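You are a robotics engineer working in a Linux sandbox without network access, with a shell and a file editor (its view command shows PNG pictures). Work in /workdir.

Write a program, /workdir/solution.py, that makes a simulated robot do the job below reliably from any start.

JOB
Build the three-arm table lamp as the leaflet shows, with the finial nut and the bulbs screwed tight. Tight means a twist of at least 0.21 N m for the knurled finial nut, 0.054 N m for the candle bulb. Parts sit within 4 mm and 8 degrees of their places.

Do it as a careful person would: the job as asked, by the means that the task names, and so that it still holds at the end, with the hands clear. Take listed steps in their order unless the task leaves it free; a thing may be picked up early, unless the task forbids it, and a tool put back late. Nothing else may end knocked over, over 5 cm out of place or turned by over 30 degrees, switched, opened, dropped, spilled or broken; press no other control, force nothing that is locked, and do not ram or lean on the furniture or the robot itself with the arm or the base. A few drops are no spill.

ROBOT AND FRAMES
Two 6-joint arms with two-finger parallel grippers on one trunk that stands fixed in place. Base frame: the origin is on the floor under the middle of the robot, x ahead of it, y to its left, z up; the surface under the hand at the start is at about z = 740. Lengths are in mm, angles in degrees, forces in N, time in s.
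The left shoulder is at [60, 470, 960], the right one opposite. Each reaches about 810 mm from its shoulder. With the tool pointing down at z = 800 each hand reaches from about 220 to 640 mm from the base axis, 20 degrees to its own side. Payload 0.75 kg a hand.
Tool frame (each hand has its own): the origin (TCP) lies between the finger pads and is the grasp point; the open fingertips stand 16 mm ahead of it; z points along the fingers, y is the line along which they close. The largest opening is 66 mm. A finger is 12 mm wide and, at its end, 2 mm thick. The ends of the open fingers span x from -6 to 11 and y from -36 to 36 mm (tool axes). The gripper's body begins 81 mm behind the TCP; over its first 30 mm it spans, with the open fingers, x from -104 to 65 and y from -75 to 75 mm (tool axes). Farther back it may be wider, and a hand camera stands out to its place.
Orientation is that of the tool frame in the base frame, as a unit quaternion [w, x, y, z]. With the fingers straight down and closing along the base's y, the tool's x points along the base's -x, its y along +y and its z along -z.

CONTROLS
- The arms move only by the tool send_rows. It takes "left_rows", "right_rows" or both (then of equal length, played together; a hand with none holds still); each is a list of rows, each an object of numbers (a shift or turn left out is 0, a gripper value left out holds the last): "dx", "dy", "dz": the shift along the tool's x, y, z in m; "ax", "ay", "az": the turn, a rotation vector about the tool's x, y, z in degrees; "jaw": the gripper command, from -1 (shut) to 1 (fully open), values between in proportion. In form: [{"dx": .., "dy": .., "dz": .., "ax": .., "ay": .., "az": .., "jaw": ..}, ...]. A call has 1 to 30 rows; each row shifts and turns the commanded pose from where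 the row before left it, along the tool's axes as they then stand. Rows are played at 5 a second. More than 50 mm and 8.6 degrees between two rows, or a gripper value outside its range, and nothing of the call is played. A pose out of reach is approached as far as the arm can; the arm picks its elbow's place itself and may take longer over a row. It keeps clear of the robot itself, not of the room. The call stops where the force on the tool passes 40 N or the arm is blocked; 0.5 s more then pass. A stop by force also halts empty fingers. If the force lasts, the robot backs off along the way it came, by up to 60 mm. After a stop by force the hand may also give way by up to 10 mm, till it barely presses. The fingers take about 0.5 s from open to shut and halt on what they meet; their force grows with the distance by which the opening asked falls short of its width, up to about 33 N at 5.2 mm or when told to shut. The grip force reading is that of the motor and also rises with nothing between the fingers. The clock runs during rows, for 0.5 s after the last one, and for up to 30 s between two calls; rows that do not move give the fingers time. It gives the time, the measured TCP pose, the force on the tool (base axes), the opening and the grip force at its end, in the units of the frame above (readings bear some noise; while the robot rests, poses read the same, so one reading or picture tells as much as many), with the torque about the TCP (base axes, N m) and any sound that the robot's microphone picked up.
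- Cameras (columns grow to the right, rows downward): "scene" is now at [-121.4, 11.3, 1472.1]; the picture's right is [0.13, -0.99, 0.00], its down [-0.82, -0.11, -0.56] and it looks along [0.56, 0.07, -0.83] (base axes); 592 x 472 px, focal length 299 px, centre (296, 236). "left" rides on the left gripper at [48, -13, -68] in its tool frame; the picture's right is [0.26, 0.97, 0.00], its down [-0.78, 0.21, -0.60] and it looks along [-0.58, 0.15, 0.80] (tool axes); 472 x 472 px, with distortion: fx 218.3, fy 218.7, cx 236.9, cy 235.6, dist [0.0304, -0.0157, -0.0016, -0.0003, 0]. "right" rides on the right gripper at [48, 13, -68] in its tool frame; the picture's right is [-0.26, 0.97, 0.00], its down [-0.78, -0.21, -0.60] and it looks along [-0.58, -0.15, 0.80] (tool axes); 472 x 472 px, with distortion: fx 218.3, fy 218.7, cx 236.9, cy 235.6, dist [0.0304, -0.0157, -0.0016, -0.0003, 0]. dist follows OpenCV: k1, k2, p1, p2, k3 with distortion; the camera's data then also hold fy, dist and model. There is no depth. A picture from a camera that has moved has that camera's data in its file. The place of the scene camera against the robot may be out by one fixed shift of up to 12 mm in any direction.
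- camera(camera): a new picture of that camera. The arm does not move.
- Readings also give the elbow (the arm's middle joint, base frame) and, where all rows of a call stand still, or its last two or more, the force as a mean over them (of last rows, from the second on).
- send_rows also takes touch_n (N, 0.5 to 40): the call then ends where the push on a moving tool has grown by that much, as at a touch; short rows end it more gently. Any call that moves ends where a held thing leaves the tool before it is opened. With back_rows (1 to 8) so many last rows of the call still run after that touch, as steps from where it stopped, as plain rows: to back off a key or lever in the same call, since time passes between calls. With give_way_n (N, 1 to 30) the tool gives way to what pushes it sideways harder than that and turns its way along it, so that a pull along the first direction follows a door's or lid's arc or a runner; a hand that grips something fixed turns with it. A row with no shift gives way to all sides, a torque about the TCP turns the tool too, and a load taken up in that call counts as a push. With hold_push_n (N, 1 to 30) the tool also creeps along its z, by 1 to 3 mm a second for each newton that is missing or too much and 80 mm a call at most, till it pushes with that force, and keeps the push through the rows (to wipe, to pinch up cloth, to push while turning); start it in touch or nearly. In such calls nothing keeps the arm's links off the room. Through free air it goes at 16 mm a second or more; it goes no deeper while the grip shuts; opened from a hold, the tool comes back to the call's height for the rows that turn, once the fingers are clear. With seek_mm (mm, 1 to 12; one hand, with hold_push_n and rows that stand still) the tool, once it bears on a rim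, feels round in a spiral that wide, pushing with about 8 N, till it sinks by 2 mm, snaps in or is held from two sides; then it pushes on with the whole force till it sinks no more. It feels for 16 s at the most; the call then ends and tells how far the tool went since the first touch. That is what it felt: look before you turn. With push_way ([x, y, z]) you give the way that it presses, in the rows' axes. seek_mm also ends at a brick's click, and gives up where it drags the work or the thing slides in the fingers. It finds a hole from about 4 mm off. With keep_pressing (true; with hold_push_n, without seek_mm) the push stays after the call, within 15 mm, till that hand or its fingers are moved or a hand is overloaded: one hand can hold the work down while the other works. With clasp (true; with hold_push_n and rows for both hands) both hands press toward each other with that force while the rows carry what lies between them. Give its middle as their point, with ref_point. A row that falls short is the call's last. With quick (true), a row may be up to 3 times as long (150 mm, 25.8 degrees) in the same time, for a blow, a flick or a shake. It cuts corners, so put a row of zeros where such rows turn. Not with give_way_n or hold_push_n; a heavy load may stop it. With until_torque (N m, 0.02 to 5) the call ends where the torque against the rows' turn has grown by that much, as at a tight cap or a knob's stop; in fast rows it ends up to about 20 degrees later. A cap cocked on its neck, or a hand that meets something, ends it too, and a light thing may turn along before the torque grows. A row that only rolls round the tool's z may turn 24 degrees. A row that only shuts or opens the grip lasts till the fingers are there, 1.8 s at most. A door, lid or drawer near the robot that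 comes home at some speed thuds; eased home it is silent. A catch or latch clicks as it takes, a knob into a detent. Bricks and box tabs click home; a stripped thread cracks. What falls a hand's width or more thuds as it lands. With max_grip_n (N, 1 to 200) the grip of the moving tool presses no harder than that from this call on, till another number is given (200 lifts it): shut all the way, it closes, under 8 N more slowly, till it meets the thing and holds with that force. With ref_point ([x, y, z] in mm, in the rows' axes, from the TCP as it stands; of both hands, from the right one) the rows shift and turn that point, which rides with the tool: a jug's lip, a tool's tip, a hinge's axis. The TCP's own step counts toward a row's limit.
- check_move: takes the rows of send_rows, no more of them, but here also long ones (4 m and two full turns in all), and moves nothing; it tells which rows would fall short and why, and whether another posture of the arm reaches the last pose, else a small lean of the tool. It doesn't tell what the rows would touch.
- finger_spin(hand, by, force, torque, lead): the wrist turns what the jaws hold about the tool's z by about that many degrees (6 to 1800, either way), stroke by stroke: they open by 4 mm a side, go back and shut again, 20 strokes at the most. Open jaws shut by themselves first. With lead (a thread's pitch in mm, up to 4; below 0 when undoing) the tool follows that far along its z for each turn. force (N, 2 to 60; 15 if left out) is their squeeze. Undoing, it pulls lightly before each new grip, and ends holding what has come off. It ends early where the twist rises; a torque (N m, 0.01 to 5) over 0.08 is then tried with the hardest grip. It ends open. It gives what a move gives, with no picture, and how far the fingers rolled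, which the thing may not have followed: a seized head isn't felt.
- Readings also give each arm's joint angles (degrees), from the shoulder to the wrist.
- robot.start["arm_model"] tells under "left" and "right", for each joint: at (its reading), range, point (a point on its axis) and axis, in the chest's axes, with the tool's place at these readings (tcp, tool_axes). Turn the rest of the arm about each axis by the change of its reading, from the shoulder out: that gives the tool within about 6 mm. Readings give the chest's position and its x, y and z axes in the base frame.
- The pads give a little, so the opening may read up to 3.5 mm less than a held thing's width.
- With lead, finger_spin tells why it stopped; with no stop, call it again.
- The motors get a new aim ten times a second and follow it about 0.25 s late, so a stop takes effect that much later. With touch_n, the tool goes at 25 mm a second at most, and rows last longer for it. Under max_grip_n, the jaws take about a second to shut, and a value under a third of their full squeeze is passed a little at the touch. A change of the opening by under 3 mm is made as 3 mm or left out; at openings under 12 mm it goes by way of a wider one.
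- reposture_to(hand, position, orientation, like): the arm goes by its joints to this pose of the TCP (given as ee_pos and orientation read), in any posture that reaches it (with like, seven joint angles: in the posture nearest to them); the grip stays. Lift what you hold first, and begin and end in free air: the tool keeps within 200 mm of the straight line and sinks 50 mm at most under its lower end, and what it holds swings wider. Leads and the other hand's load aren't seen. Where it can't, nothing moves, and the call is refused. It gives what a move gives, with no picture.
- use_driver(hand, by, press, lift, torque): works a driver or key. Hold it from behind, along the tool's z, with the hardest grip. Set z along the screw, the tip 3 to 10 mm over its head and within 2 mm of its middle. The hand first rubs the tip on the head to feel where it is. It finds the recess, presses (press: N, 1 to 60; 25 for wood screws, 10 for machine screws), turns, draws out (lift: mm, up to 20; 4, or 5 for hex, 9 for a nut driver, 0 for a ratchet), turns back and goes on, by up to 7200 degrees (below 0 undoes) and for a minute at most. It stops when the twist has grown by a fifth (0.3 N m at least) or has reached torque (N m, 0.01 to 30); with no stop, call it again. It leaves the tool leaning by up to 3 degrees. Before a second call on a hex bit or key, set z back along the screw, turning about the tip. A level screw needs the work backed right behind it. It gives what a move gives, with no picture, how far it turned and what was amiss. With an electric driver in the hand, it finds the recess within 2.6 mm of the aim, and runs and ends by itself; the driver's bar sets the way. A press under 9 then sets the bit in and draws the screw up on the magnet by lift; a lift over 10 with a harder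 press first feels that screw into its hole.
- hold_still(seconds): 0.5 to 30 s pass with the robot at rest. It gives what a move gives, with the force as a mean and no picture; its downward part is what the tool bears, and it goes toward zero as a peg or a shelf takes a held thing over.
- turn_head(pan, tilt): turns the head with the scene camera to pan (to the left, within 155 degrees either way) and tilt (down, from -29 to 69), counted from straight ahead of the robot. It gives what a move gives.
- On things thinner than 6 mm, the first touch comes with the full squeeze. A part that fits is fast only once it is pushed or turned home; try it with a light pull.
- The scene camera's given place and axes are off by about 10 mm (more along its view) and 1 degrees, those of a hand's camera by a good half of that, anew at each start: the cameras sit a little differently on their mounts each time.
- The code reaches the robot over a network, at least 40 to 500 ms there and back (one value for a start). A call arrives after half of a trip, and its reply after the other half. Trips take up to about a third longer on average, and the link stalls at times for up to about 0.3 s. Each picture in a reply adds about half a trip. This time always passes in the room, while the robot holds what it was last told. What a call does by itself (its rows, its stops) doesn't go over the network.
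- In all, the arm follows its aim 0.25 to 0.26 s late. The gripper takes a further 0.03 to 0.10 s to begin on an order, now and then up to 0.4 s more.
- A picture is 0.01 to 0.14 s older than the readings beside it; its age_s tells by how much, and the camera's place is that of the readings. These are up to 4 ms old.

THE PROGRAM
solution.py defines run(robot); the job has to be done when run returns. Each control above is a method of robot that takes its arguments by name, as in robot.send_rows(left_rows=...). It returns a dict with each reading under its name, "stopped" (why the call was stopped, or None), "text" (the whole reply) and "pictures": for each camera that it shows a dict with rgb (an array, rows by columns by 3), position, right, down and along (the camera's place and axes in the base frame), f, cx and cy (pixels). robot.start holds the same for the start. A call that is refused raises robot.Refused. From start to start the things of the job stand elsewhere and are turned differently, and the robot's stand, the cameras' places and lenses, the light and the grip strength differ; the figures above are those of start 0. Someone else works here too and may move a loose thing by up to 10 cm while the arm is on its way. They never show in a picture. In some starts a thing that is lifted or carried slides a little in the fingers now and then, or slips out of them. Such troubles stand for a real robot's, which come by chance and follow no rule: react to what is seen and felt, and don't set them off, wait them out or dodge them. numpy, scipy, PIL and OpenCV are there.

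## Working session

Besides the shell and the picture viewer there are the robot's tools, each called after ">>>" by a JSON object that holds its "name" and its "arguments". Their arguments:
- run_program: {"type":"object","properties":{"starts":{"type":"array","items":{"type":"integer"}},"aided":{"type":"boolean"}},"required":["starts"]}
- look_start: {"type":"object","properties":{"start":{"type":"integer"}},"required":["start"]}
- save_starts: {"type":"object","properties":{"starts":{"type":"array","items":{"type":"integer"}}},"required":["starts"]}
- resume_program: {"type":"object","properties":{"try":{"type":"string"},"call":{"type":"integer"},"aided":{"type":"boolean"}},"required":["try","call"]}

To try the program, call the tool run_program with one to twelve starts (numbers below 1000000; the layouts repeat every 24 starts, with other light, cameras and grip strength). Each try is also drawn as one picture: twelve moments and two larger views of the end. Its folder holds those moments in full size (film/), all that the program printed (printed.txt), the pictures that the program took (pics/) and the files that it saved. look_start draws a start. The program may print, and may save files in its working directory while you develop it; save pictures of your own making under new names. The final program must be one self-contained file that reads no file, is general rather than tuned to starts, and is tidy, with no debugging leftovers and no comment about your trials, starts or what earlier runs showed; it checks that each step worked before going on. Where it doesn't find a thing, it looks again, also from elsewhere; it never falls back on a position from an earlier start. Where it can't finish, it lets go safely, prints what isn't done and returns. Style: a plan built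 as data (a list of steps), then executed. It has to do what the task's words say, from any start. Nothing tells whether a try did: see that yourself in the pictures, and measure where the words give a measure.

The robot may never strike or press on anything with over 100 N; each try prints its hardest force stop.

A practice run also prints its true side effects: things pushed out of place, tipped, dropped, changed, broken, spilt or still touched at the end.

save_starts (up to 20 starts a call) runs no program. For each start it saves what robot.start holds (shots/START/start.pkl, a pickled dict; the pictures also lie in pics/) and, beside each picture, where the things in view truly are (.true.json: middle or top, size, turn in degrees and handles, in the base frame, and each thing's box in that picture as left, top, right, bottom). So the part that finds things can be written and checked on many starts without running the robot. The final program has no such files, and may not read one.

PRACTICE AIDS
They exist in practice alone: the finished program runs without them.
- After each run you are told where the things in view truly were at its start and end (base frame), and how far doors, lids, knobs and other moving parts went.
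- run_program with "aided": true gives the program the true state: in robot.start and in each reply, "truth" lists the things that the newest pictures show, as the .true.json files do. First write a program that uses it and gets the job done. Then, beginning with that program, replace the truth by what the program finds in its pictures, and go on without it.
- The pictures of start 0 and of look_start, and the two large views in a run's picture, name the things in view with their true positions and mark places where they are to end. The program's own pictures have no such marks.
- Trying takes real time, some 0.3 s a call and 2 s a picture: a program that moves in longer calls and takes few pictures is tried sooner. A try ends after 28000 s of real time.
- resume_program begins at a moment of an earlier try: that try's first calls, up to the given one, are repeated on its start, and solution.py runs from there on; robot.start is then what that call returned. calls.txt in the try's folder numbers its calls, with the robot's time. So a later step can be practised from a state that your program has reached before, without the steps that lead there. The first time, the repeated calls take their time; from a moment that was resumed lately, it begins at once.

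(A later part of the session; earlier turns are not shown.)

View /workdir/dev/a.png

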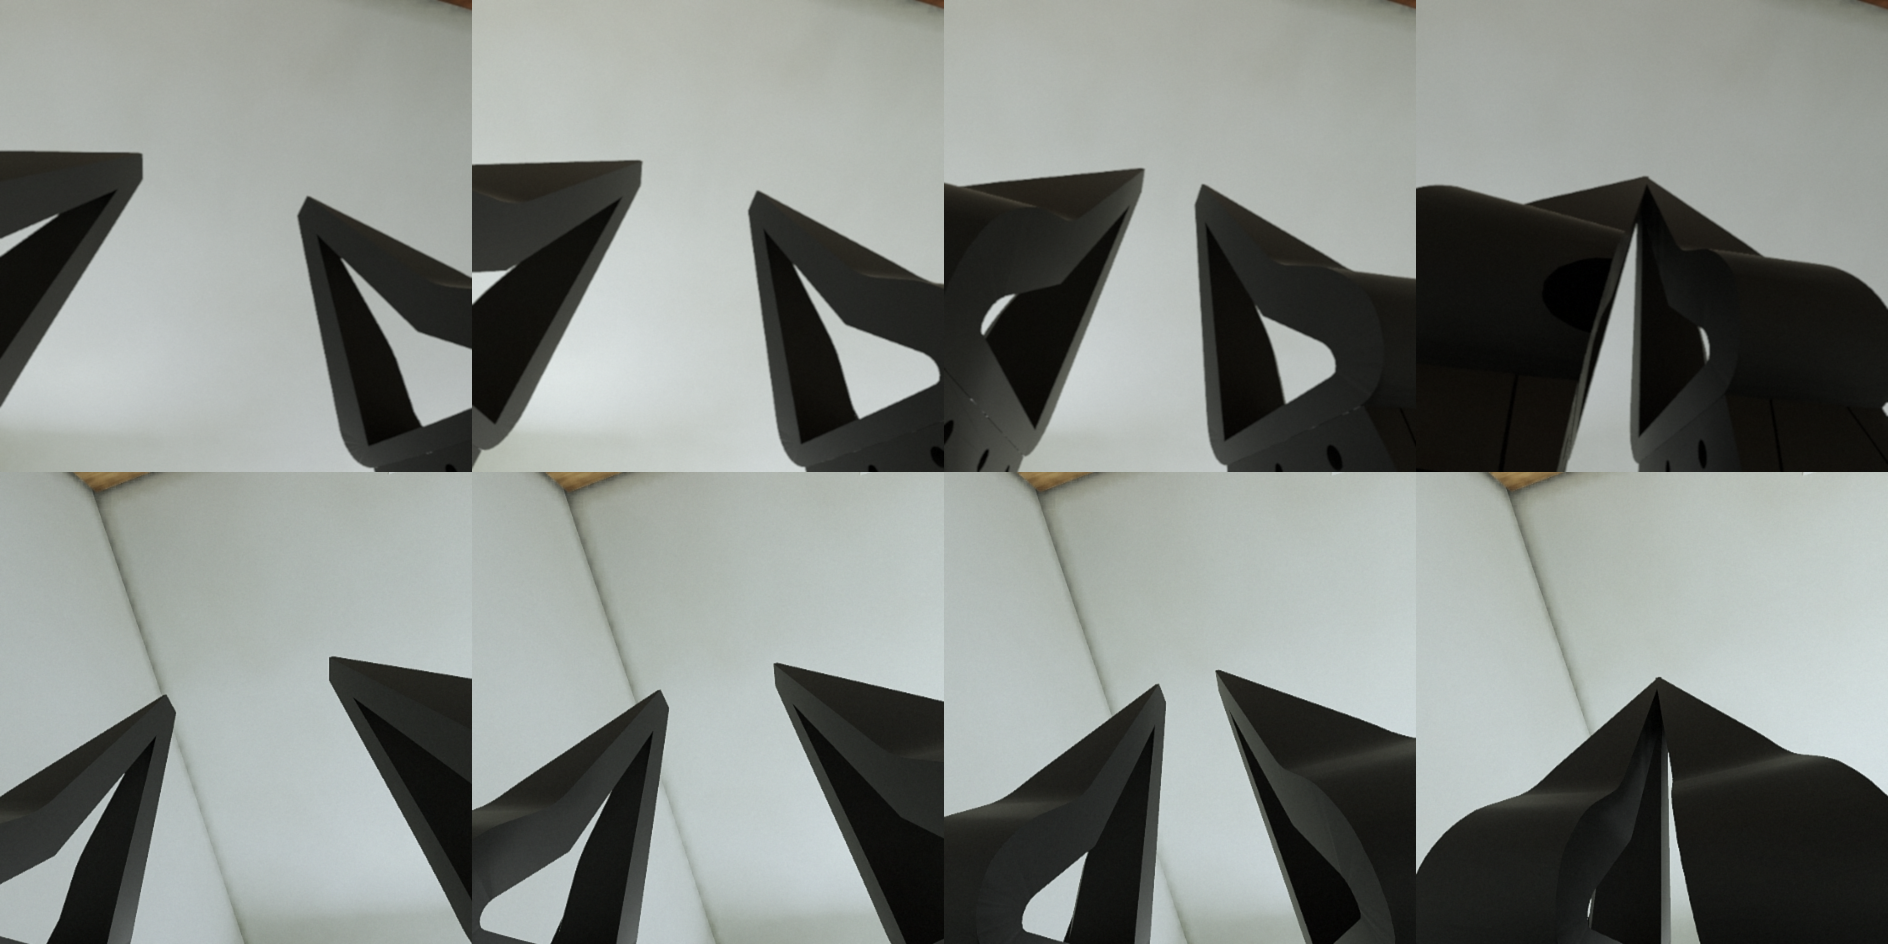

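View /workdir/dev/b.png

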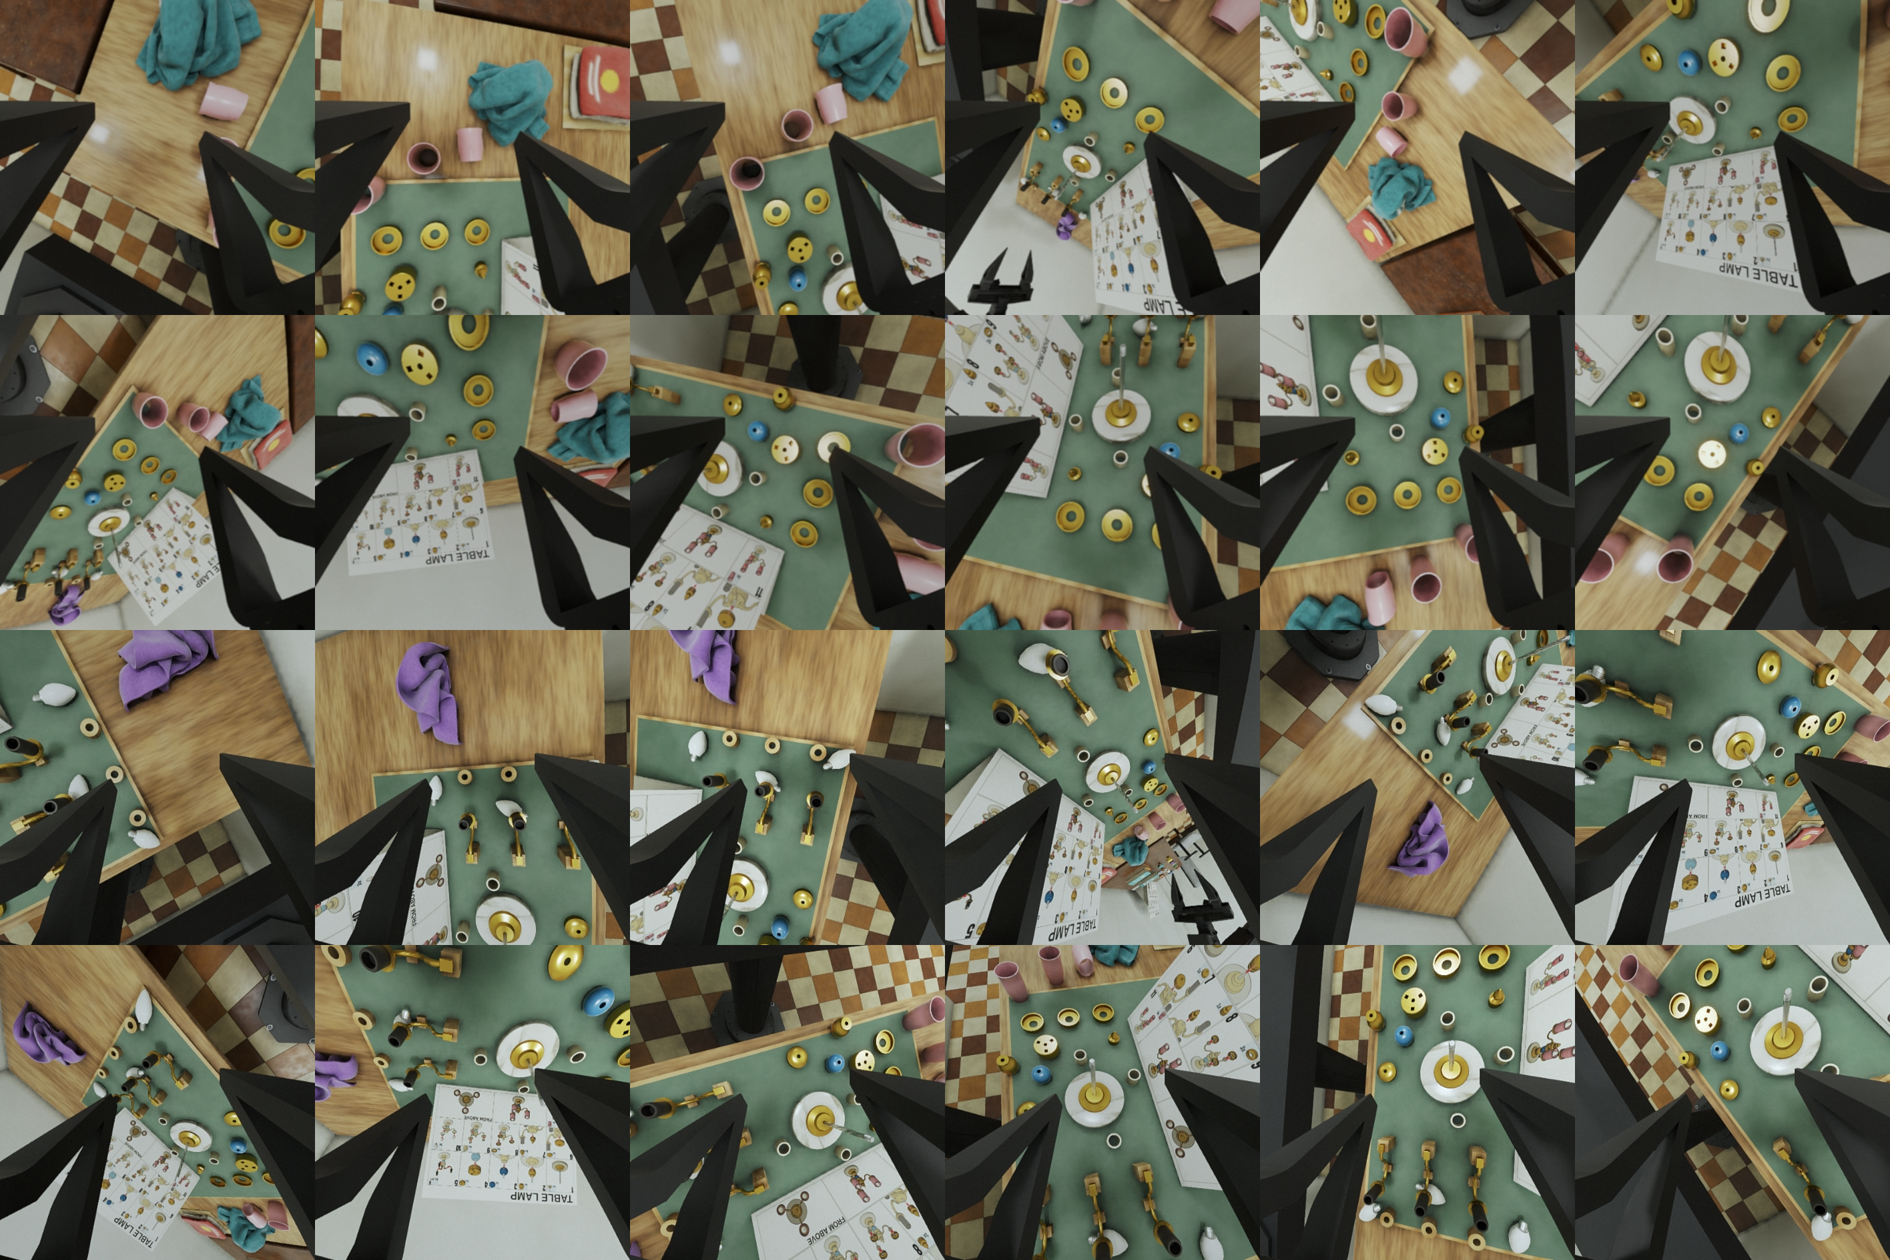

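```bash
cd /workdir; ls; ls dev runs; cat dev/kin.py; cat dev/base1.py
```

```text
dev
pics
runs
shots
solution.py
start0
dev:
a.png
b.png
ba.py
ba0.pkl
ba1.pkl
ba1.txt
ba2.pkl
ba2.txt
base0.py
base1.py
fit1.py
kin.py
m0.png
m1.png
mont.py
sel.py
t1.py
t2.py
t3.py
t4.py
t5.py
t6.py

runs:
002_start1
004_start0
005_start0
006_start0
006_start1
006_start2
007_start0
007_start10
007_start13
007_start14
007_start19
007_start20
007_start21
007_start23
007_start3
007_start5
007_start6
007_start9
import math
import numpy as np
import cv2
from scipy.spatial.transform import Rotation as Rot

def rx(a):
    c, s = math.cos(math.radians(a)), math.sin(math.radians(a))
    return np.array([[1, 0, 0], [0, c, -s], [0, s, c]])
def ry(a):
    c, s = math.cos(math.radians(a)), math.sin(math.radians(a))
    return np.array([[c, 0, s], [0, 1, 0], [-s, 0, c]])
def rz(a):
    c, s = math.cos(math.radians(a)), math.sin(math.radians(a))
    return np.array([[c, -s, 0], [s, c, 0], [0, 0, 1]])
def qR(q):
    return Rot.from_quat([q[1], q[2], q[3], q[0]]).as_matrix()
def Rq(R):
    q = Rot.from_matrix(R).as_quat(); return [float(q[3]), float(q[0]), float(q[1]), float(q[2])]
def rotvec(R): return Rot.from_matrix(R).as_rotvec(degrees=True)
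def turn(v): return Rot.from_rotvec(v, degrees=True).as_matrix()
def unit(v):
    v = np.asarray(v, float); return v / np.linalg.norm(v)
DOWN = np.diag([-1., 1., -1.])
SHOULDER = {'left': np.array([60., 470., 960.]), 'right': np.array([60., -470., 960.])}
SIGN = {'left': np.array([-1, 1, 1, -1, 1, -1.]), 'right': np.ones(6)}
UPPER, FORE, HAND, CRANK = 305.94, 300., 199.7, 11.31
LIMITS = np.array([[-175, 175], [-104, 70], [2, 178], [-175, 175], [-105, 126], [-175, 175.]])
LINK_TOOL = np.array([[0, 0, 1], [0, 1, 0], [-1, 0, 0.]])
def fk(h, q, links=False):
    a = q * SIGN[h]
    R1 = rz(a[0])
    elbow = SHOULDER[h] + R1 @ ry(a[1] + CRANK)[:, 2] * UPPER
    R3 = R1 @ ry(a[1] + a[2] - 90)
    wrist = elbow + R3[:, 0] * FORE
    R = R3 @ rx(a[3]) @ ry(a[4]) @ rx(a[5]) @ LINK_TOOL
    p = wrist + R[:, 2] * HAND
    return (p, R, elbow, wrist) if links else (p, R)
def ik(h, p, R, flip=False):
    w = np.asarray(p) - R[:, 2] * HAND - SHOULDER[h]
    d = np.linalg.norm(w)
    if d > UPPER + FORE - 0.5 or d < 100: return None
    q1 = math.degrees(math.atan2(w[1], w[0]))
    el = math.degrees(math.atan2(math.hypot(w[0], w[1]), w[2]))
    al = math.degrees(math.acos((UPPER**2 + d * d - FORE**2) / (2 * UPPER * d)))
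    be = math.degrees(math.acos((UPPER**2 + FORE**2 - d * d) / (2 * UPPER * FORE)))
    q2 = el - al - CRANK
    q3 = 180 - be + CRANK
    M = (rz(q1) @ ry(q2 + q3 - 90)).T @ R @ LINK_TOOL.T
    s = -1 if flip else 1
    q5 = s * math.degrees(math.acos(max(-1, min(1, M[0, 0]))))
    q4 = math.degrees(math.atan2(s * M[1, 0], -s * M[2, 0]))
    q6 = math.degrees(math.atan2(s * M[0, 1], s * M[0, 2]))
    return np.array([q1, q2, q3, q4, q5, q6]) * SIGN[h]
def joints(r, h):
    return np.array(r[h + '_joint angles'], float)[[0, 1, 3, 4, 5, 6]]
CAM_AT = {'left': np.array([48., -13, -68]), 'right': np.array([48., 13, -68])}
def _cam(s):
    M = np.array([[-0.26 * s, 0.97, 0], [-0.78, -0.21 * s, -0.6], [-0.58, -0.15 * s, 0.8]]).T
    u, _, v = np.linalg.svd(M); return u @ v
CAM_AXES = {'left': _cam(-1), 'right': _cam(1)}
import pickle, time
LOG = []
class Bot:
    def __init__(s, robot):
        s.r = robot; s.last = robot.start; s.cmd = {}
        for h in ('left', 'right'):
            s.cmd[h] = s.pose(h)
    def pose(s, h):
        return np.array(s.last[h + '_ee_pos'], float), qR(s.last[h + '_orientation'])
    def call(s, name, **kw):
        t=time.time()
        r = getattr(s.r, name)(**kw)
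        if 'left_ee_pos' in r: s.last = r
        LOG.append(dict(name=name, kw=kw, r=r, last={k:v for k,v in s.last.items() if k not in ('pictures','truth')}, cmd=dict(s.cmd), t=time.time()-t))
        return r
    def play(s, h, poses, jaw=None, quiet=False, **kw):
        rows = []; p0, R0 = s.cmd[h]
        for p, R in poses:
            d = R0.T @ (p - p0) / 1000; a = rotvec(R0.T @ R)
            rows.append(dict(dx=d[0], dy=d[1], dz=d[2], ax=a[0], ay=a[1], az=a[2])); p0, R0 = p, R
        if jaw is not None: rows[0]['jaw'] = jaw
        s.cmd[h] = (p0, R0)
        for i in range(0, len(rows), 30):
            r = s.call('send_rows', **{h + '_rows': rows[i:i + 30]}, **kw)
        pm, Rm = s.pose(h)
        if not quiet: print(len(LOG), h, 'cmd', p0.round(1), 'err', (pm - p0).round(1), rotvec(Rm @ R0.T).round(1), 'F', r[h + '_wrist_force'], r['stopped'], r['clock'], [k for k in r if 'reach' in k or 'short' in k])
        return r
    def move(s, h, p, R, step=35., astep=7., **kw):
        p = np.array(p, float); p0, R0 = s.cmd[h]
        rv = rotvec(R0.T @ R)
        n = max(1, int(math.ceil(max(np.linalg.norm(p - p0) / step, np.linalg.norm(rv) / astep))))
        return s.play(h, [(p0 + (p - p0) * (i + 1) / n, R0 @ turn(rv * (i + 1) / n)) for i in range(n)], **kw)
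    def goq(s, h, q, **kw):
        q0 = ik(h, *s.cmd[h])
        for n in range(1, 200):
            P = [fk(h, q0 + (q - q0) * i / n) for i in range(n + 1)]
            if all(np.linalg.norm(a[0] - b[0]) < 42 and np.linalg.norm(rotvec(a[1].T @ b[1])) < 8.2 for a, b in zip(P, P[1:])): break
        return s.play(h, P[1:], **kw)
    def pic(s, h):
        return s.call('camera', camera=h)['pictures'][h]
def dump():
    pickle.dump(LOG, open('log.pkl', 'wb'))
def view_pose(h, at, look, prefer=None):
    """joint angles that put the camera at `at`, looking along `look`."""
    look = unit(look); best = None
    e1 = unit(np.cross(look, [0.01, 0.02, 1])); e2 = np.cross(look, e1)
    for a in range(0, 360, 5):
        C = np.array([e1, e2, look]).T @ rz(a)
        R = C @ CAM_AXES[h].T
        p = np.array(at) - R @ CAM_AT[h]
        q = ik(h, p, R)
        if q is None or (q < LIMITS[:, 0] + 8).any() or (q > LIMITS[:, 1] - 8).any() or q[2] < 28 or q[4] < 15 or abs(q[3]) > 110: continue
        pts = [p + R @ np.array(v) for v in [(0, 36, 16), (0, -36, 16), (65, 75, -81), (65, -75, -81), (-104, 40, -81), (-104, -40, -81), (-20,75,-81), (-20,-75,-81)]]
        low = min(v[2] for v in pts)
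        cost = -low + 0.1 * abs(q[5]) + 0.1 * abs(q[3])
        if best is None or cost < best[0]: best = (cost, q, low, p)
    return best
```

```bash
cd /workdir; cat solution.py; cat dev/ba.py; cat dev/fit1.py; cat dev/mont.py
```

```text
import math
import numpy as np
import cv2
from scipy.spatial.transform import Rotation as Rot

def rx(a):
    c, s = math.cos(math.radians(a)), math.sin(math.radians(a))
    return np.array([[1, 0, 0], [0, c, -s], [0, s, c]])
def ry(a):
    c, s = math.cos(math.radians(a)), math.sin(math.radians(a))
    return np.array([[c, 0, s], [0, 1, 0], [-s, 0, c]])
def rz(a):
    c, s = math.cos(math.radians(a)), math.sin(math.radians(a))
    return np.array([[c, -s, 0], [s, c, 0], [0, 0, 1]])
def qR(q):
    return Rot.from_quat([q[1], q[2], q[3], q[0]]).as_matrix()
def Rq(R):
    q = Rot.from_matrix(R).as_quat(); return [float(q[3]), float(q[0]), float(q[1]), float(q[2])]
def rotvec(R): return Rot.from_matrix(R).as_rotvec(degrees=True)
def turn(v): return Rot.from_rotvec(v, degrees=True).as_matrix()
def unit(v):
    v = np.asarray(v, float); return v / np.linalg.norm(v)
DOWN = np.diag([-1., 1., -1.])
SHOULDER = {'left': np.array([60., 470., 960.]), 'right': np.array([60., -470., 960.])}
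SIGN = {'left': np.array([-1, 1, 1, -1, 1, -1.]), 'right': np.ones(6)}
UPPER, FORE, HAND, CRANK = 305.94, 300., 199.7, 11.31
LIMITS = np.array([[-175, 175], [-104, 70], [2, 178], [-175, 175], [-105, 126], [-175, 175.]])
LINK_TOOL = np.array([[0, 0, 1], [0, 1, 0], [-1, 0, 0.]])
def fk(h, q, links=False):
    a = q * SIGN[h]
    R1 = rz(a[0])
    elbow = SHOULDER[h] + R1 @ ry(a[1] + CRANK)[:, 2] * UPPER
    R3 = R1 @ ry(a[1] + a[2] - 90)
    wrist = elbow + R3[:, 0] * FORE
    R = R3 @ rx(a[3]) @ ry(a[4]) @ rx(a[5]) @ LINK_TOOL
    p = wrist + R[:, 2] * HAND
    return (p, R, elbow, wrist) if links else (p, R)
def ik(h, p, R, flip=False):
    w = np.asarray(p) - R[:, 2] * HAND - SHOULDER[h]
    d = np.linalg.norm(w)
    if d > UPPER + FORE - 0.5 or d < 100: return None
    q1 = math.degrees(math.atan2(w[1], w[0]))
    el = math.degrees(math.atan2(math.hypot(w[0], w[1]), w[2]))
    al = math.degrees(math.acos((UPPER**2 + d * d - FORE**2) / (2 * UPPER * d)))
    be = math.degrees(math.acos((UPPER**2 + FORE**2 - d * d) / (2 * UPPER * FORE)))
    q2 = el - al - CRANK
    q3 = 180 - be + CRANK
    M = (rz(q1) @ ry(q2 + q3 - 90)).T @ R @ LINK_TOOL.T
    s = -1 if flip else 1
    q5 = s * math.degrees(math.acos(max(-1, min(1, M[0, 0]))))
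    q4 = math.degrees(math.atan2(s * M[1, 0], -s * M[2, 0]))
    q6 = math.degrees(math.atan2(s * M[0, 1], s * M[0, 2]))
    return np.array([q1, q2, q3, q4, q5, q6]) * SIGN[h]
def joints(r, h):
    return np.array(r[h + '_joint angles'], float)[[0, 1, 3, 4, 5, 6]]
CAM_AT = {'left': np.array([48., -13, -68]), 'right': np.array([48., 13, -68])}
def _cam(s):
    M = np.array([[-0.26 * s, 0.97, 0], [-0.78, -0.21 * s, -0.6], [-0.58, -0.15 * s, 0.8]]).T
    u, _, v = np.linalg.svd(M); return u @ v
CAM_AXES = {'left': _cam(-1), 'right': _cam(1)}
import pickle, time
LOG = []
class Bot:
    def __init__(s, robot):
        s.r = robot; s.last = robot.start; s.cmd = {}
        for h in ('left', 'right'):
            s.cmd[h] = s.pose(h)
    def pose(s, h):
        return np.array(s.last[h + '_ee_pos'], float), qR(s.last[h + '_orientation'])
    def call(s, name, **kw):
        t=time.time()
        r = getattr(s.r, name)(**kw)
        if 'left_ee_pos' in r: s.last = r
        LOG.append(dict(name=name, kw=kw, r=r, last={k:v for k,v in s.last.items() if k not in ('pictures','truth')}, cmd=dict(s.cmd), t=time.time()-t))
        return r
    def play(s, h, poses, jaw=None, quiet=False, **kw):
        rows = []; p0, R0 = s.cmd[h]
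        for p, R in poses:
            d = R0.T @ (p - p0) / 1000; a = rotvec(R0.T @ R)
            rows.append(dict(dx=d[0], dy=d[1], dz=d[2], ax=a[0], ay=a[1], az=a[2])); p0, R0 = p, R
        if jaw is not None: rows[0]['jaw'] = jaw
        s.cmd[h] = (p0, R0)
        for i in range(0, len(rows), 30):
            r = s.call('send_rows', **{h + '_rows': rows[i:i + 30]}, **kw)
        pm, Rm = s.pose(h)
        if not quiet: print(len(LOG), h, 'cmd', p0.round(1), 'err', (pm - p0).round(1), rotvec(Rm @ R0.T).round(1), 'F', r[h + '_wrist_force'], r['stopped'], r['clock'], [k for k in r if 'reach' in k or 'short' in k])
        return r
    def move(s, h, p, R, step=35., astep=7., **kw):
        p = np.array(p, float); p0, R0 = s.cmd[h]
        rv = rotvec(R0.T @ R)
        n = max(1, int(math.ceil(max(np.linalg.norm(p - p0) / step, np.linalg.norm(rv) / astep))))
        return s.play(h, [(p0 + (p - p0) * (i + 1) / n, R0 @ turn(rv * (i + 1) / n)) for i in range(n)], **kw)
    def goq(s, h, q, **kw):
        q0 = ik(h, *s.cmd[h])
        for n in range(1, 200):
            P = [fk(h, q0 + (q - q0) * i / n) for i in range(n + 1)]
            if all(np.linalg.norm(a[0] - b[0]) < 42 and np.linalg.norm(rotvec(a[1].T @ b[1])) < 8.2 for a, b in zip(P, P[1:])): break
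        return s.play(h, P[1:], **kw)
    def pic(s, h):
        return s.call('camera', camera=h)['pictures'][h]
def dump():
    pickle.dump(LOG, open('log.pkl', 'wb'))
def view_pose(h, at, look, prefer=None):
    """joint angles that put the camera at `at`, looking along `look`."""
    look = unit(look); best = None
    e1 = unit(np.cross(look, [0.01, 0.02, 1])); e2 = np.cross(look, e1)
    for a in range(0, 360, 5):
        C = np.array([e1, e2, look]).T @ rz(a)
        R = C @ CAM_AXES[h].T
        p = np.array(at) - R @ CAM_AT[h]
        q = ik(h, p, R)
        if q is None or (q < LIMITS[:, 0] + 8).any() or (q > LIMITS[:, 1] - 8).any() or q[2] < 28 or q[4] < 15 or abs(q[3]) > 110: continue
        pts = [p + R @ np.array(v) for v in [(0, 36, 16), (0, -36, 16), (65, 75, -81), (65, -75, -81), (-104, 40, -81), (-104, -40, -81), (-20,75,-81), (-20,-75,-81)]]
        low = min(v[2] for v in pts)
        cost = -low + 0.1 * abs(q[5]) + 0.1 * abs(q[3])
        if best is None or cost < best[0]: best = (cost, q, low, p)
    return best
import os
SURVEY=[[17,-5,119,-35,51,-132],[25,27,69,-32,95,-71],[36,8,98,-29,85,-69],[16,43,36,23,114,-50],[-25,-4,111,37,85,-4],[30,22,70,18,82,-7],
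 [59,-10,112,-20,86,7],[44,13,84,-8,74,25],[26,32,65,37,98,27],[22,21,88,61,50,77],[24,39,51,41,87,99],[34,10,96,33,48,138]]
def both(b,Q,jaw=None,quick=True):
    q0={h:ik(h,*b.cmd[h]) for h in Q}
    for n in range(1,200):
        P={h:[fk(h,q0[h]+(np.array(Q[h])-q0[h])*i/n) for i in range(n+1)] for h in Q}
        if all(np.linalg.norm(a[0]-c[0])<(60 if quick else 45) and np.linalg.norm(rotvec(a[1].T@c[1]))<(16 if quick else 8.3) for h in Q for a,c in zip(P[h],P[h][1:])): break
    kw={}
    for h in Q:
        rows=[]
        for (p0,R0),(p,R) in zip(P[h],P[h][1:]):
            d=R0.T@(p-p0)/1000;a=rotvec(R0.T@R); rows.append(dict(dx=d[0],dy=d[1],dz=d[2],ax=a[0],ay=a[1],az=a[2]))
        if jaw is not None: rows[0]['jaw']=jaw
        kw[h+'_rows']=rows; b.cmd[h]=P[h][-1]
    r=b.call('send_rows',quick=quick,**kw)
    if r['stopped']: print('stopped',r['stopped'])
def run(robot):
    b = Bot(robot); t=time.time()
    print(os.getcwd(), os.path.exists('/workdir/NOTES.md'))
    LOG.append(dict(name='start',kw={},r=robot.start))
    for k,q in enumerate(SURVEY):
        both(b,dict(left=q,right=q)); b.pic('left'); b.pic('right')
        if k==4: b.pic('scene')
    q=[0,-20,110,0,20,0]
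    for jaw in (1,0.4,-0.3,-1):
        both(b,dict(left=q,right=q),jaw=jaw,quick=False); b.call('hold_still',seconds=1.5); b.pic('left'); b.pic('right'); b.call('hold_still',seconds=.5)
    dump()
    print(time.time()-t)
from kin import *
import pickle,sys,itertools
from scipy.optimize import least_squares
from scipy.sparse import lil_matrix
np.set_printoptions(suppress=True,linewidth=200,precision=2)
def KD(P): return np.array([[P['f'],0,P['cx']],[0,P.get('fy',P['f']),P['cy']],[0,0,1]]), np.array(P.get('dist',np.zeros(5)),float)
def load(runs):
    V=[]
    for run in runs:
        for i,e in enumerate(pickle.load(open(f'../runs/{run}/log.pkl','rb'))):
            if e['name']=='camera' and e['kw']['camera']!='scene':
                h=e['kw']['camera']; P=e['r']['pictures'][h]
                C=np.array([P['right'],P['down'],P['along']]).T; u,_,v=np.linalg.svd(C)
                V.append(dict(h=h,P=P,C=u@v,c=np.array(P['position']),q=joints(e['last'],h),p=np.array(e['last'][h+'_ee_pos']),R=qR(e['last'][h+'_orientation']),cmd=e['cmd'][h],run=run,i=i,truth=e['r']['truth']))
    return V
if __name__=='__main__':
    V=load(sys.argv[2:])
    sift=cv2.SIFT_create(contrastThreshold=0.015)
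    for h in ('left','right'):
        m=np.median([v['P']['rgb'].max(2) for v in V if v['h']==h],0)<55
        m=cv2.dilate(m.astype(np.uint8),np.ones((11,11),np.uint8))
        for v in V:
            if v['h']!=h: continue
            g=cv2.cvtColor(v['P']['rgb'],cv2.COLOR_RGB2GRAY)
            k,d=sift.detectAndCompute(g,(1-m)*255)
            px=np.array([a.pt for a in k])-0.25
            v['n']=cv2.undistortPoints(px[:,None],*KD(v['P']))[:,0]; v['d']=d; v['px']=px
    par={}
    def find(a):
        while par.setdefault(a,a)!=a: a=par[a]
        return a
    bf=cv2.BFMatcher()
    for i,j in itertools.combinations(range(len(V)),2):
        a,b=V[i],V[j]
        M=[m for m,n in bf.knnMatch(a['d'],b['d'],k=2) if m.distance<0.7*n.distance]
        if len(M)<15: continue
        x=a['n'][[m.queryIdx for m in M]]; y=b['n'][[m.trainIdx for m in M]]
        E,ok=cv2.findEssentialMat(x,y,np.eye(3),cv2.RANSAC,0.999,0.7/218)
        if ok is None or ok.sum()<14: continue
        for m,o in zip(M,ok[:,0]):
            if o: par[find((i,m.queryIdx))]=find((j,m.trainIdx))
    T={}
    for a in list(par): T.setdefault(find(a),[]).append(a)
    obs=[];X=[]
    for t in T.values():
        if len(t)<4 or len({a[0] for a in t})<len(t): continue
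        A=np.zeros((3,3));B=np.zeros(3)
        for i,k in t:
            d=unit(V[i]['C']@np.r_[V[i]['n'][k],1]); Q=np.eye(3)-np.outer(d,d); A+=Q;B+=Q@V[i]['c']
        if np.linalg.eigvalsh(A)[0]/len(t)<0.004: continue
        x=np.linalg.solve(A,B)
        e=[]
        for i,k in t:
            y=V[i]['C'].T@(x-V[i]['c']); e.append(np.linalg.norm(y[:2]/y[2]-V[i]['n'][k])*218 if y[2]>0 else 1e3)
        if max(e)>35: continue
        for i,k in t: obs.append((i,len(X),*V[i]['n'][k]))
        X.append(x)
    obs=np.array(obs);X=np.array(X);vi=obs[:,0].astype(int);xi=obs[:,1].astype(int);n=len(V)
    print(len(X),len(obs),np.bincount(vi,minlength=n))
    C=np.array([v['C'] for v in V]);c=np.array([v['c'] for v in V]);C0=C.copy();c0=c.copy()
    from scipy.sparse import csr_matrix,diags
    from scipy.sparse.linalg import spsolve
    for it in range(40):
        D=X[xi]-c[vi]; y=np.einsum('nji,nj->ni',C[vi],D); r=(y[:,:2]/y[:,2:]-obs[:,2:])*218
        e=np.linalg.norm(r,axis=1); s=max(0.4,8*0.8**it); w=1/np.sqrt(1+(e/s)**2)/0.4
        Jp=np.zeros((len(r),2,3));Jp[:,0,0]=Jp[:,1,1]=1/y[:,2];Jp[:,:,2]=-y[:,:2]/y[:,2:]**2;Jp*=218
        JX=Jp@C[vi].transpose(0,2,1); Jr=np.cross(JX,D[:,None,:])*math.pi/180
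        Jall=np.concatenate([-JX,Jr,JX],2)*w[:,None,None]
        cols=np.concatenate([vi[:,None]*6+np.arange(6),6*n+xi[:,None]*3+np.arange(3)],1)
        J=csr_matrix((Jall.ravel(),(np.repeat(np.arange(2*len(r)),9),np.repeat(cols,2,0).ravel())),shape=(2*len(r),6*n+3*len(X)))
        pw=np.r_[np.tile([1/15**2]*3+[1/10**2]*3,n),np.full(3*len(X),1e-7)]
        pr=np.r_[np.c_[c-c0,rotvec(C@C0.transpose(0,2,1))].ravel(),np.zeros(3*len(X))]
        d=-spsolve((J.T@J+diags(pw)).tocsc(),J.T@(r*w[:,None]).ravel()+pw*pr)
        dc=d[:6*n].reshape(n,6);c=c+dc[:,:3];C=turn(dc[:,3:])@C;X=X+d[6*n:].reshape(-1,3)
    print('median err',np.median(e))
    for i,v in enumerate(V):
        v['Ct']=C[i];v['ct']=c[i];v['cnt']=int(((vi==i)&(e<1)).sum())
        print(v['h'][0],v['i'],v['cnt'],v['q'].round(0),(c[i]-c0[i]).round(1),rotvec(C[i]@C0[i].T).round(1),(v['R'].T@rotvec(C[i]@C0[i].T)).round(1))
        for k in ('n','d','px'): del v[k]
    pickle.dump((V,X,obs,e),open(sys.argv[1],'wb'))
from kin import *
import pickle,sys
from scipy.optimize import least_squares
np.set_printoptions(suppress=True,linewidth=200,precision=2)
def axes(h,q):
    a=q*SIGN[h]; R1=rz(a[0]); p,R,el,wr=fk(h,q,True)
    R3=R1@ry(a[1]+a[2]-90); R4=R3@rx(a[3])
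    return [(SHOULDER[h],np.array([0,0,1.])),(SHOULDER[h],R1[:,1]),(el,R1[:,1]),(wr,R3[:,0]),(wr,R4[:,1]),(wr,R[:,2])],p,R,el,wr
def torque(h,q):
    A,p,R,el,wr=axes(h,q); g=np.array([0,0,-9.81e-3])
    M=[(0.8,(SHOULDER[h]+el)/2,1),(0.45,el*0.5+wr*0.5,2),(0.3,el*0.1+wr*0.9,3),(0.8,wr+R[:,2]*95,5)]
    return np.array([sum(np.cross(c-o,m*g)@ax for m,c,k in M if k>=j) for j,(o,ax) in enumerate(A)])*SIGN[h]
def fit(fn,sag,verbose=False):
    V,X,obs,e=pickle.load(open(fn,'rb'))
    V=[v for v in V if v['cnt']>55]
    for v in V: v['qq']=(ik(v['h'],v['p'],v['R'])+v['q'])/2; v['tau']=torque(v['h'],v['q'])
    def res(x,full=False):
        out=[]
        for v in V:
            h=v['h']; a=x[7:25] if h=='right' else x[25:]
            p,R=fk(h,v['qq']+a[:6]+sag*a[12:18]*v['tau'])
            c=p+R@(CAM_AT[h]+a[6:9]); C=R@turn(a[9:12])@CAM_AXES[h]
            G=turn(x[3:6]); o=np.array([450,0,800.])
            ct=G@(v['ct']-o)*(1+x[6]/100)+o+x[:3]; Ct=G@v['Ct']
            out.append(np.r_[ct-c,rotvec(Ct@C.T)])
        out=np.array(out)
        if full: return out
        pr=np.r_[x[:7]/30,np.tile([1/4]*6+[1/5]*3+[1/0.6]*3+[1/2]*6,2)*x[7:]]
        return np.r_[(out/[.6,.6,.6,.1,.1,.1]).ravel(),pr]
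    s=least_squares(res,np.zeros(43),loss='soft_l1'); x=s.x
    o=res(x,True)
    print(fn,sag,'rms',np.sqrt((o**2).mean(0)),'gauge',x[:7])
    for a in (x[7:25],x[25:]): print('   dq',a[:6],'mount',a[6:9],a[9:12],'sag',a[12:])
    if verbose:
        for v,r in zip(V,o): print(v['h'][0],v['cnt'],v['q'].round(),r,v['tau'])
    return x
if __name__=='__main__':
  for k in range(3):
    for sag in (0,1): fit(f'ba{k}.pkl',sag)
import sys,glob
from PIL import Image, ImageDraw
def mont(files,out,cols=3,scale=1.0,rot=0,crop=None):
    ims=[]
    for f in files:
        im=Image.open(f).convert('RGB')
        if crop: im=im.crop(crop)
        if rot: im=im.rotate(rot)
        if scale!=1: im=im.resize((int(im.width*scale),int(im.height*scale)),Image.LANCZOS)
        ImageDraw.Draw(im).text((3,3),f.split('/')[-1],fill=(255,255,0))
        ims.append(im)
    w=max(i.width for i in ims);h=max(i.height for i in ims)
    W=Image.new('RGB',(w*cols,h*((len(ims)+cols-1)//cols)))
    for j,im in enumerate(ims): W.paste(im,((j%cols)*w,(j//cols)*h))
    W.save(out)
if __name__=='__main__':
    mont(sys.argv[5:],sys.argv[1],int(sys.argv[2]),float(sys.argv[3]),float(sys.argv[4]))
```

```bash
cd /workdir; ls start0/pics runs/005_start0 runs/005_start0/pics; cat start0/pics/000_scene.json; cat shots/0/pics/*scene*.true.json | head -c 5000
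```

```text
runs/005_start0:
calls.txt
film
film.png
log.pkl
pics
printed.txt
solution.py

runs/005_start0/pics:
000_left.json
000_left.png
000_right.json
000_right.png
000_scene.json
000_scene.png
005_left.json
005_left.png
010_left.json
010_left.png
015_left.json
015_left.png
020_left.json
020_left.png
026_left.json
026_left.png
031_left.json
031_left.png
036_left.json
036_left.png
041_left.json
041_left.png
046_left.json
046_left.png
053_right.json
053_right.png
058_right.json
058_right.png
063_right.json
063_right.png
068_right.json
068_right.png
073_right.json
073_right.png
078_right.json
078_right.png
083_right.json
083_right.png
088_right.json
088_right.png
093_right.json
093_right.png
098_right.json
098_right.png
103_right.json
103_right.png
108_right.json
108_right.png

start0/pics:
000_left.json
000_left.png
000_right.json
000_right.png
000_scene.json
000_scene.png
{"position": [-121.4, 11.3, 1472.1], "right": [0.1308, -0.9914, 0.0], "down": [-0.8211, -0.1083, -0.5605], "along": [0.5557, 0.0733, -0.8282], "f": 298.6, "cx": 296.0, "cy": 236.0, "age_s": 0.033}{"time_s": 0.0, "things": [{"name": "lamp foot", "centre": [513.0, -50.0, 829.0], "size": [132.0, 132.0, 160.0], "yaw": -90.0, "tilt": 0, "foot_top_z": [749.0, 909.0], "box": [322, 169, 364, 215]}, {"name": "brass stem", "centre": [365.0, -169.0, 767.0], "size": [41.0, 41.0, 36.0], "yaw": 66.0, "tilt": 0, "foot_top_z": [749.0, 785.0], "box": [375, 231, 390, 247]}, {"name": "china bead", "centre": [400.0, 21.0, 764.0], "size": [41.0, 41.0, 30.0], "yaw": -114.0, "tilt": 0, "foot_top_z": [749.0, 779.0], "box": [310, 215, 324, 229]}, {"name": "lamp hub", "centre": [423.0, 100.0, 762.0], "size": [56.0, 56.0, 26.0], "yaw": -90.0, "tilt": 0, "foot_top_z": [749.0, 775.0], "box": [283, 204, 301, 222]}, {"name": "hub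 cover", "centre": [373.0, -42.0, 756.0], "size": [47.0, 47.0, 14.0], "yaw": -90.0, "tilt": 0, "foot_top_z": [749.0, 763.0], "box": [329, 227, 345, 241]}, {"name": "lamp arm", "centre": [383.0, -262.0, 800.0], "size": [103.0, 31.0, 79.0], "yaw": -90.0, "tilt": 2, "foot_top_z": [759.0, 841.0], "box": [399, 221, 442, 239]}, {"name": "drip pan", "centre": [329.0, 180.0, 755.0], "size": [58.0, 58.0, 12.0], "yaw": 77.0, "tilt": 0, "foot_top_z": [749.0, 761.0], "box": [250, 228, 270, 246]}, {"name": "candle sleeve", "centre": [541.0, 77.0, 763.0], "size": [29.0, 29.0, 28.0], "yaw": 12.0, "tilt": 0, "foot_top_z": [749.0, 777.0], "box": [300, 179, 309, 192]}, {"name": "tulip shade", "centre": [408.0, 246.0, 783.0], "size": [57.0, 54.0, 68.0], "yaw": 79.0, "tilt": 0, "foot_top_z": [749.0, 817.0], "box": [231, 192, 253, 220]}, {"name": "lamp arm", "centre": [478.0, -262.0, 800.0], "size": [103.0, 31.0, 79.0], "yaw": -90.0, "tilt": 2, "foot_top_z": [759.0, 841.0], "box": [398, 195, 437, 214]}, {"name": "drip pan", "centre": [488.0, 188.0, 755.0], "size": [58.0, 58.0, 12.0], "yaw": -90.0, "tilt": 0, "foot_top_z": [749.0, 761.0], "box": [259, 188, 277, 204]}, {"name": "candle sleeve", "centre": [488.0, 91.0, 763.0], "size": [29.0, 29.0, 28.0], "yaw": 56.0, "tilt": 0, "foot_top_z": [749.0, 777.0], "box": [293, 191, 303, 204]}, {"name": "tulip shade", "centre": [380.0, 382.0, 774.0], "size": [57.0, 54.0, 68.0], "yaw": -44.0, "tilt": 0, "foot_top_z": [740.0, 808.0], "box": [184, 197, 208, 225]}, {"name": "lamp arm", "centre": [573.0, -262.0, 800.0], "size": [103.0, 31.0, 79.0], "yaw": -90.0, "tilt": 2, "foot_top_z": [759.0, 841.0], "box": [398, 171, 434, 191]}, {"name": "drip pan", "centre": [583.0, 188.0, 755.0], "size": [58.0, 58.0, 12.0], "yaw": -90.0, "tilt": 0, "foot_top_z": [749.0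, 761.0], "box": [265, 168, 282, 182]}, {"name": "candle sleeve", "centre": [543.0, -159.0, 763.0], "size": [29.0, 29.0, 28.0], "yaw": -45.0, "tilt": 0, "foot_top_z": [749.0, 777.0]}]}
```

View /workdir/start0/pics/000_scene.png

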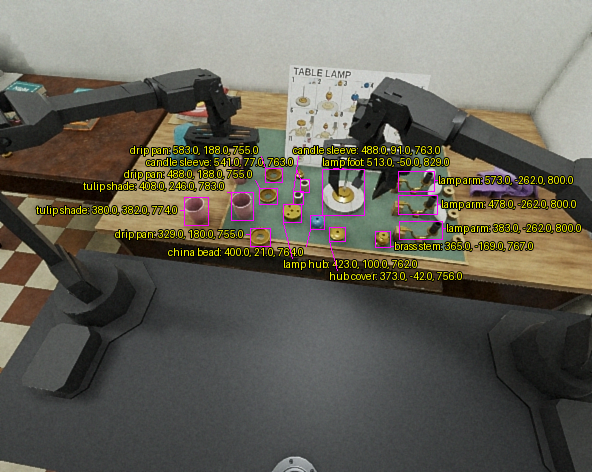

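```bash
cd /workdir/dev; python3 mont.py a.png 3 1.2 0 ../runs/005_start0/pics/0{05,10,15,20,26,31}_left.png; python3 mont.py b.png 3 1.2 0 ../runs/005_start0/pics/0{36,41,46}_left.png ../runs/005_start0/pics/0{53,58,63}_right.png; python3 mont.py c.png 3 1.2 0 ../runs/005_start0/pics/{068,073,078,083,088,093,098,103,108}_right.png
```

```text
(no output)
```

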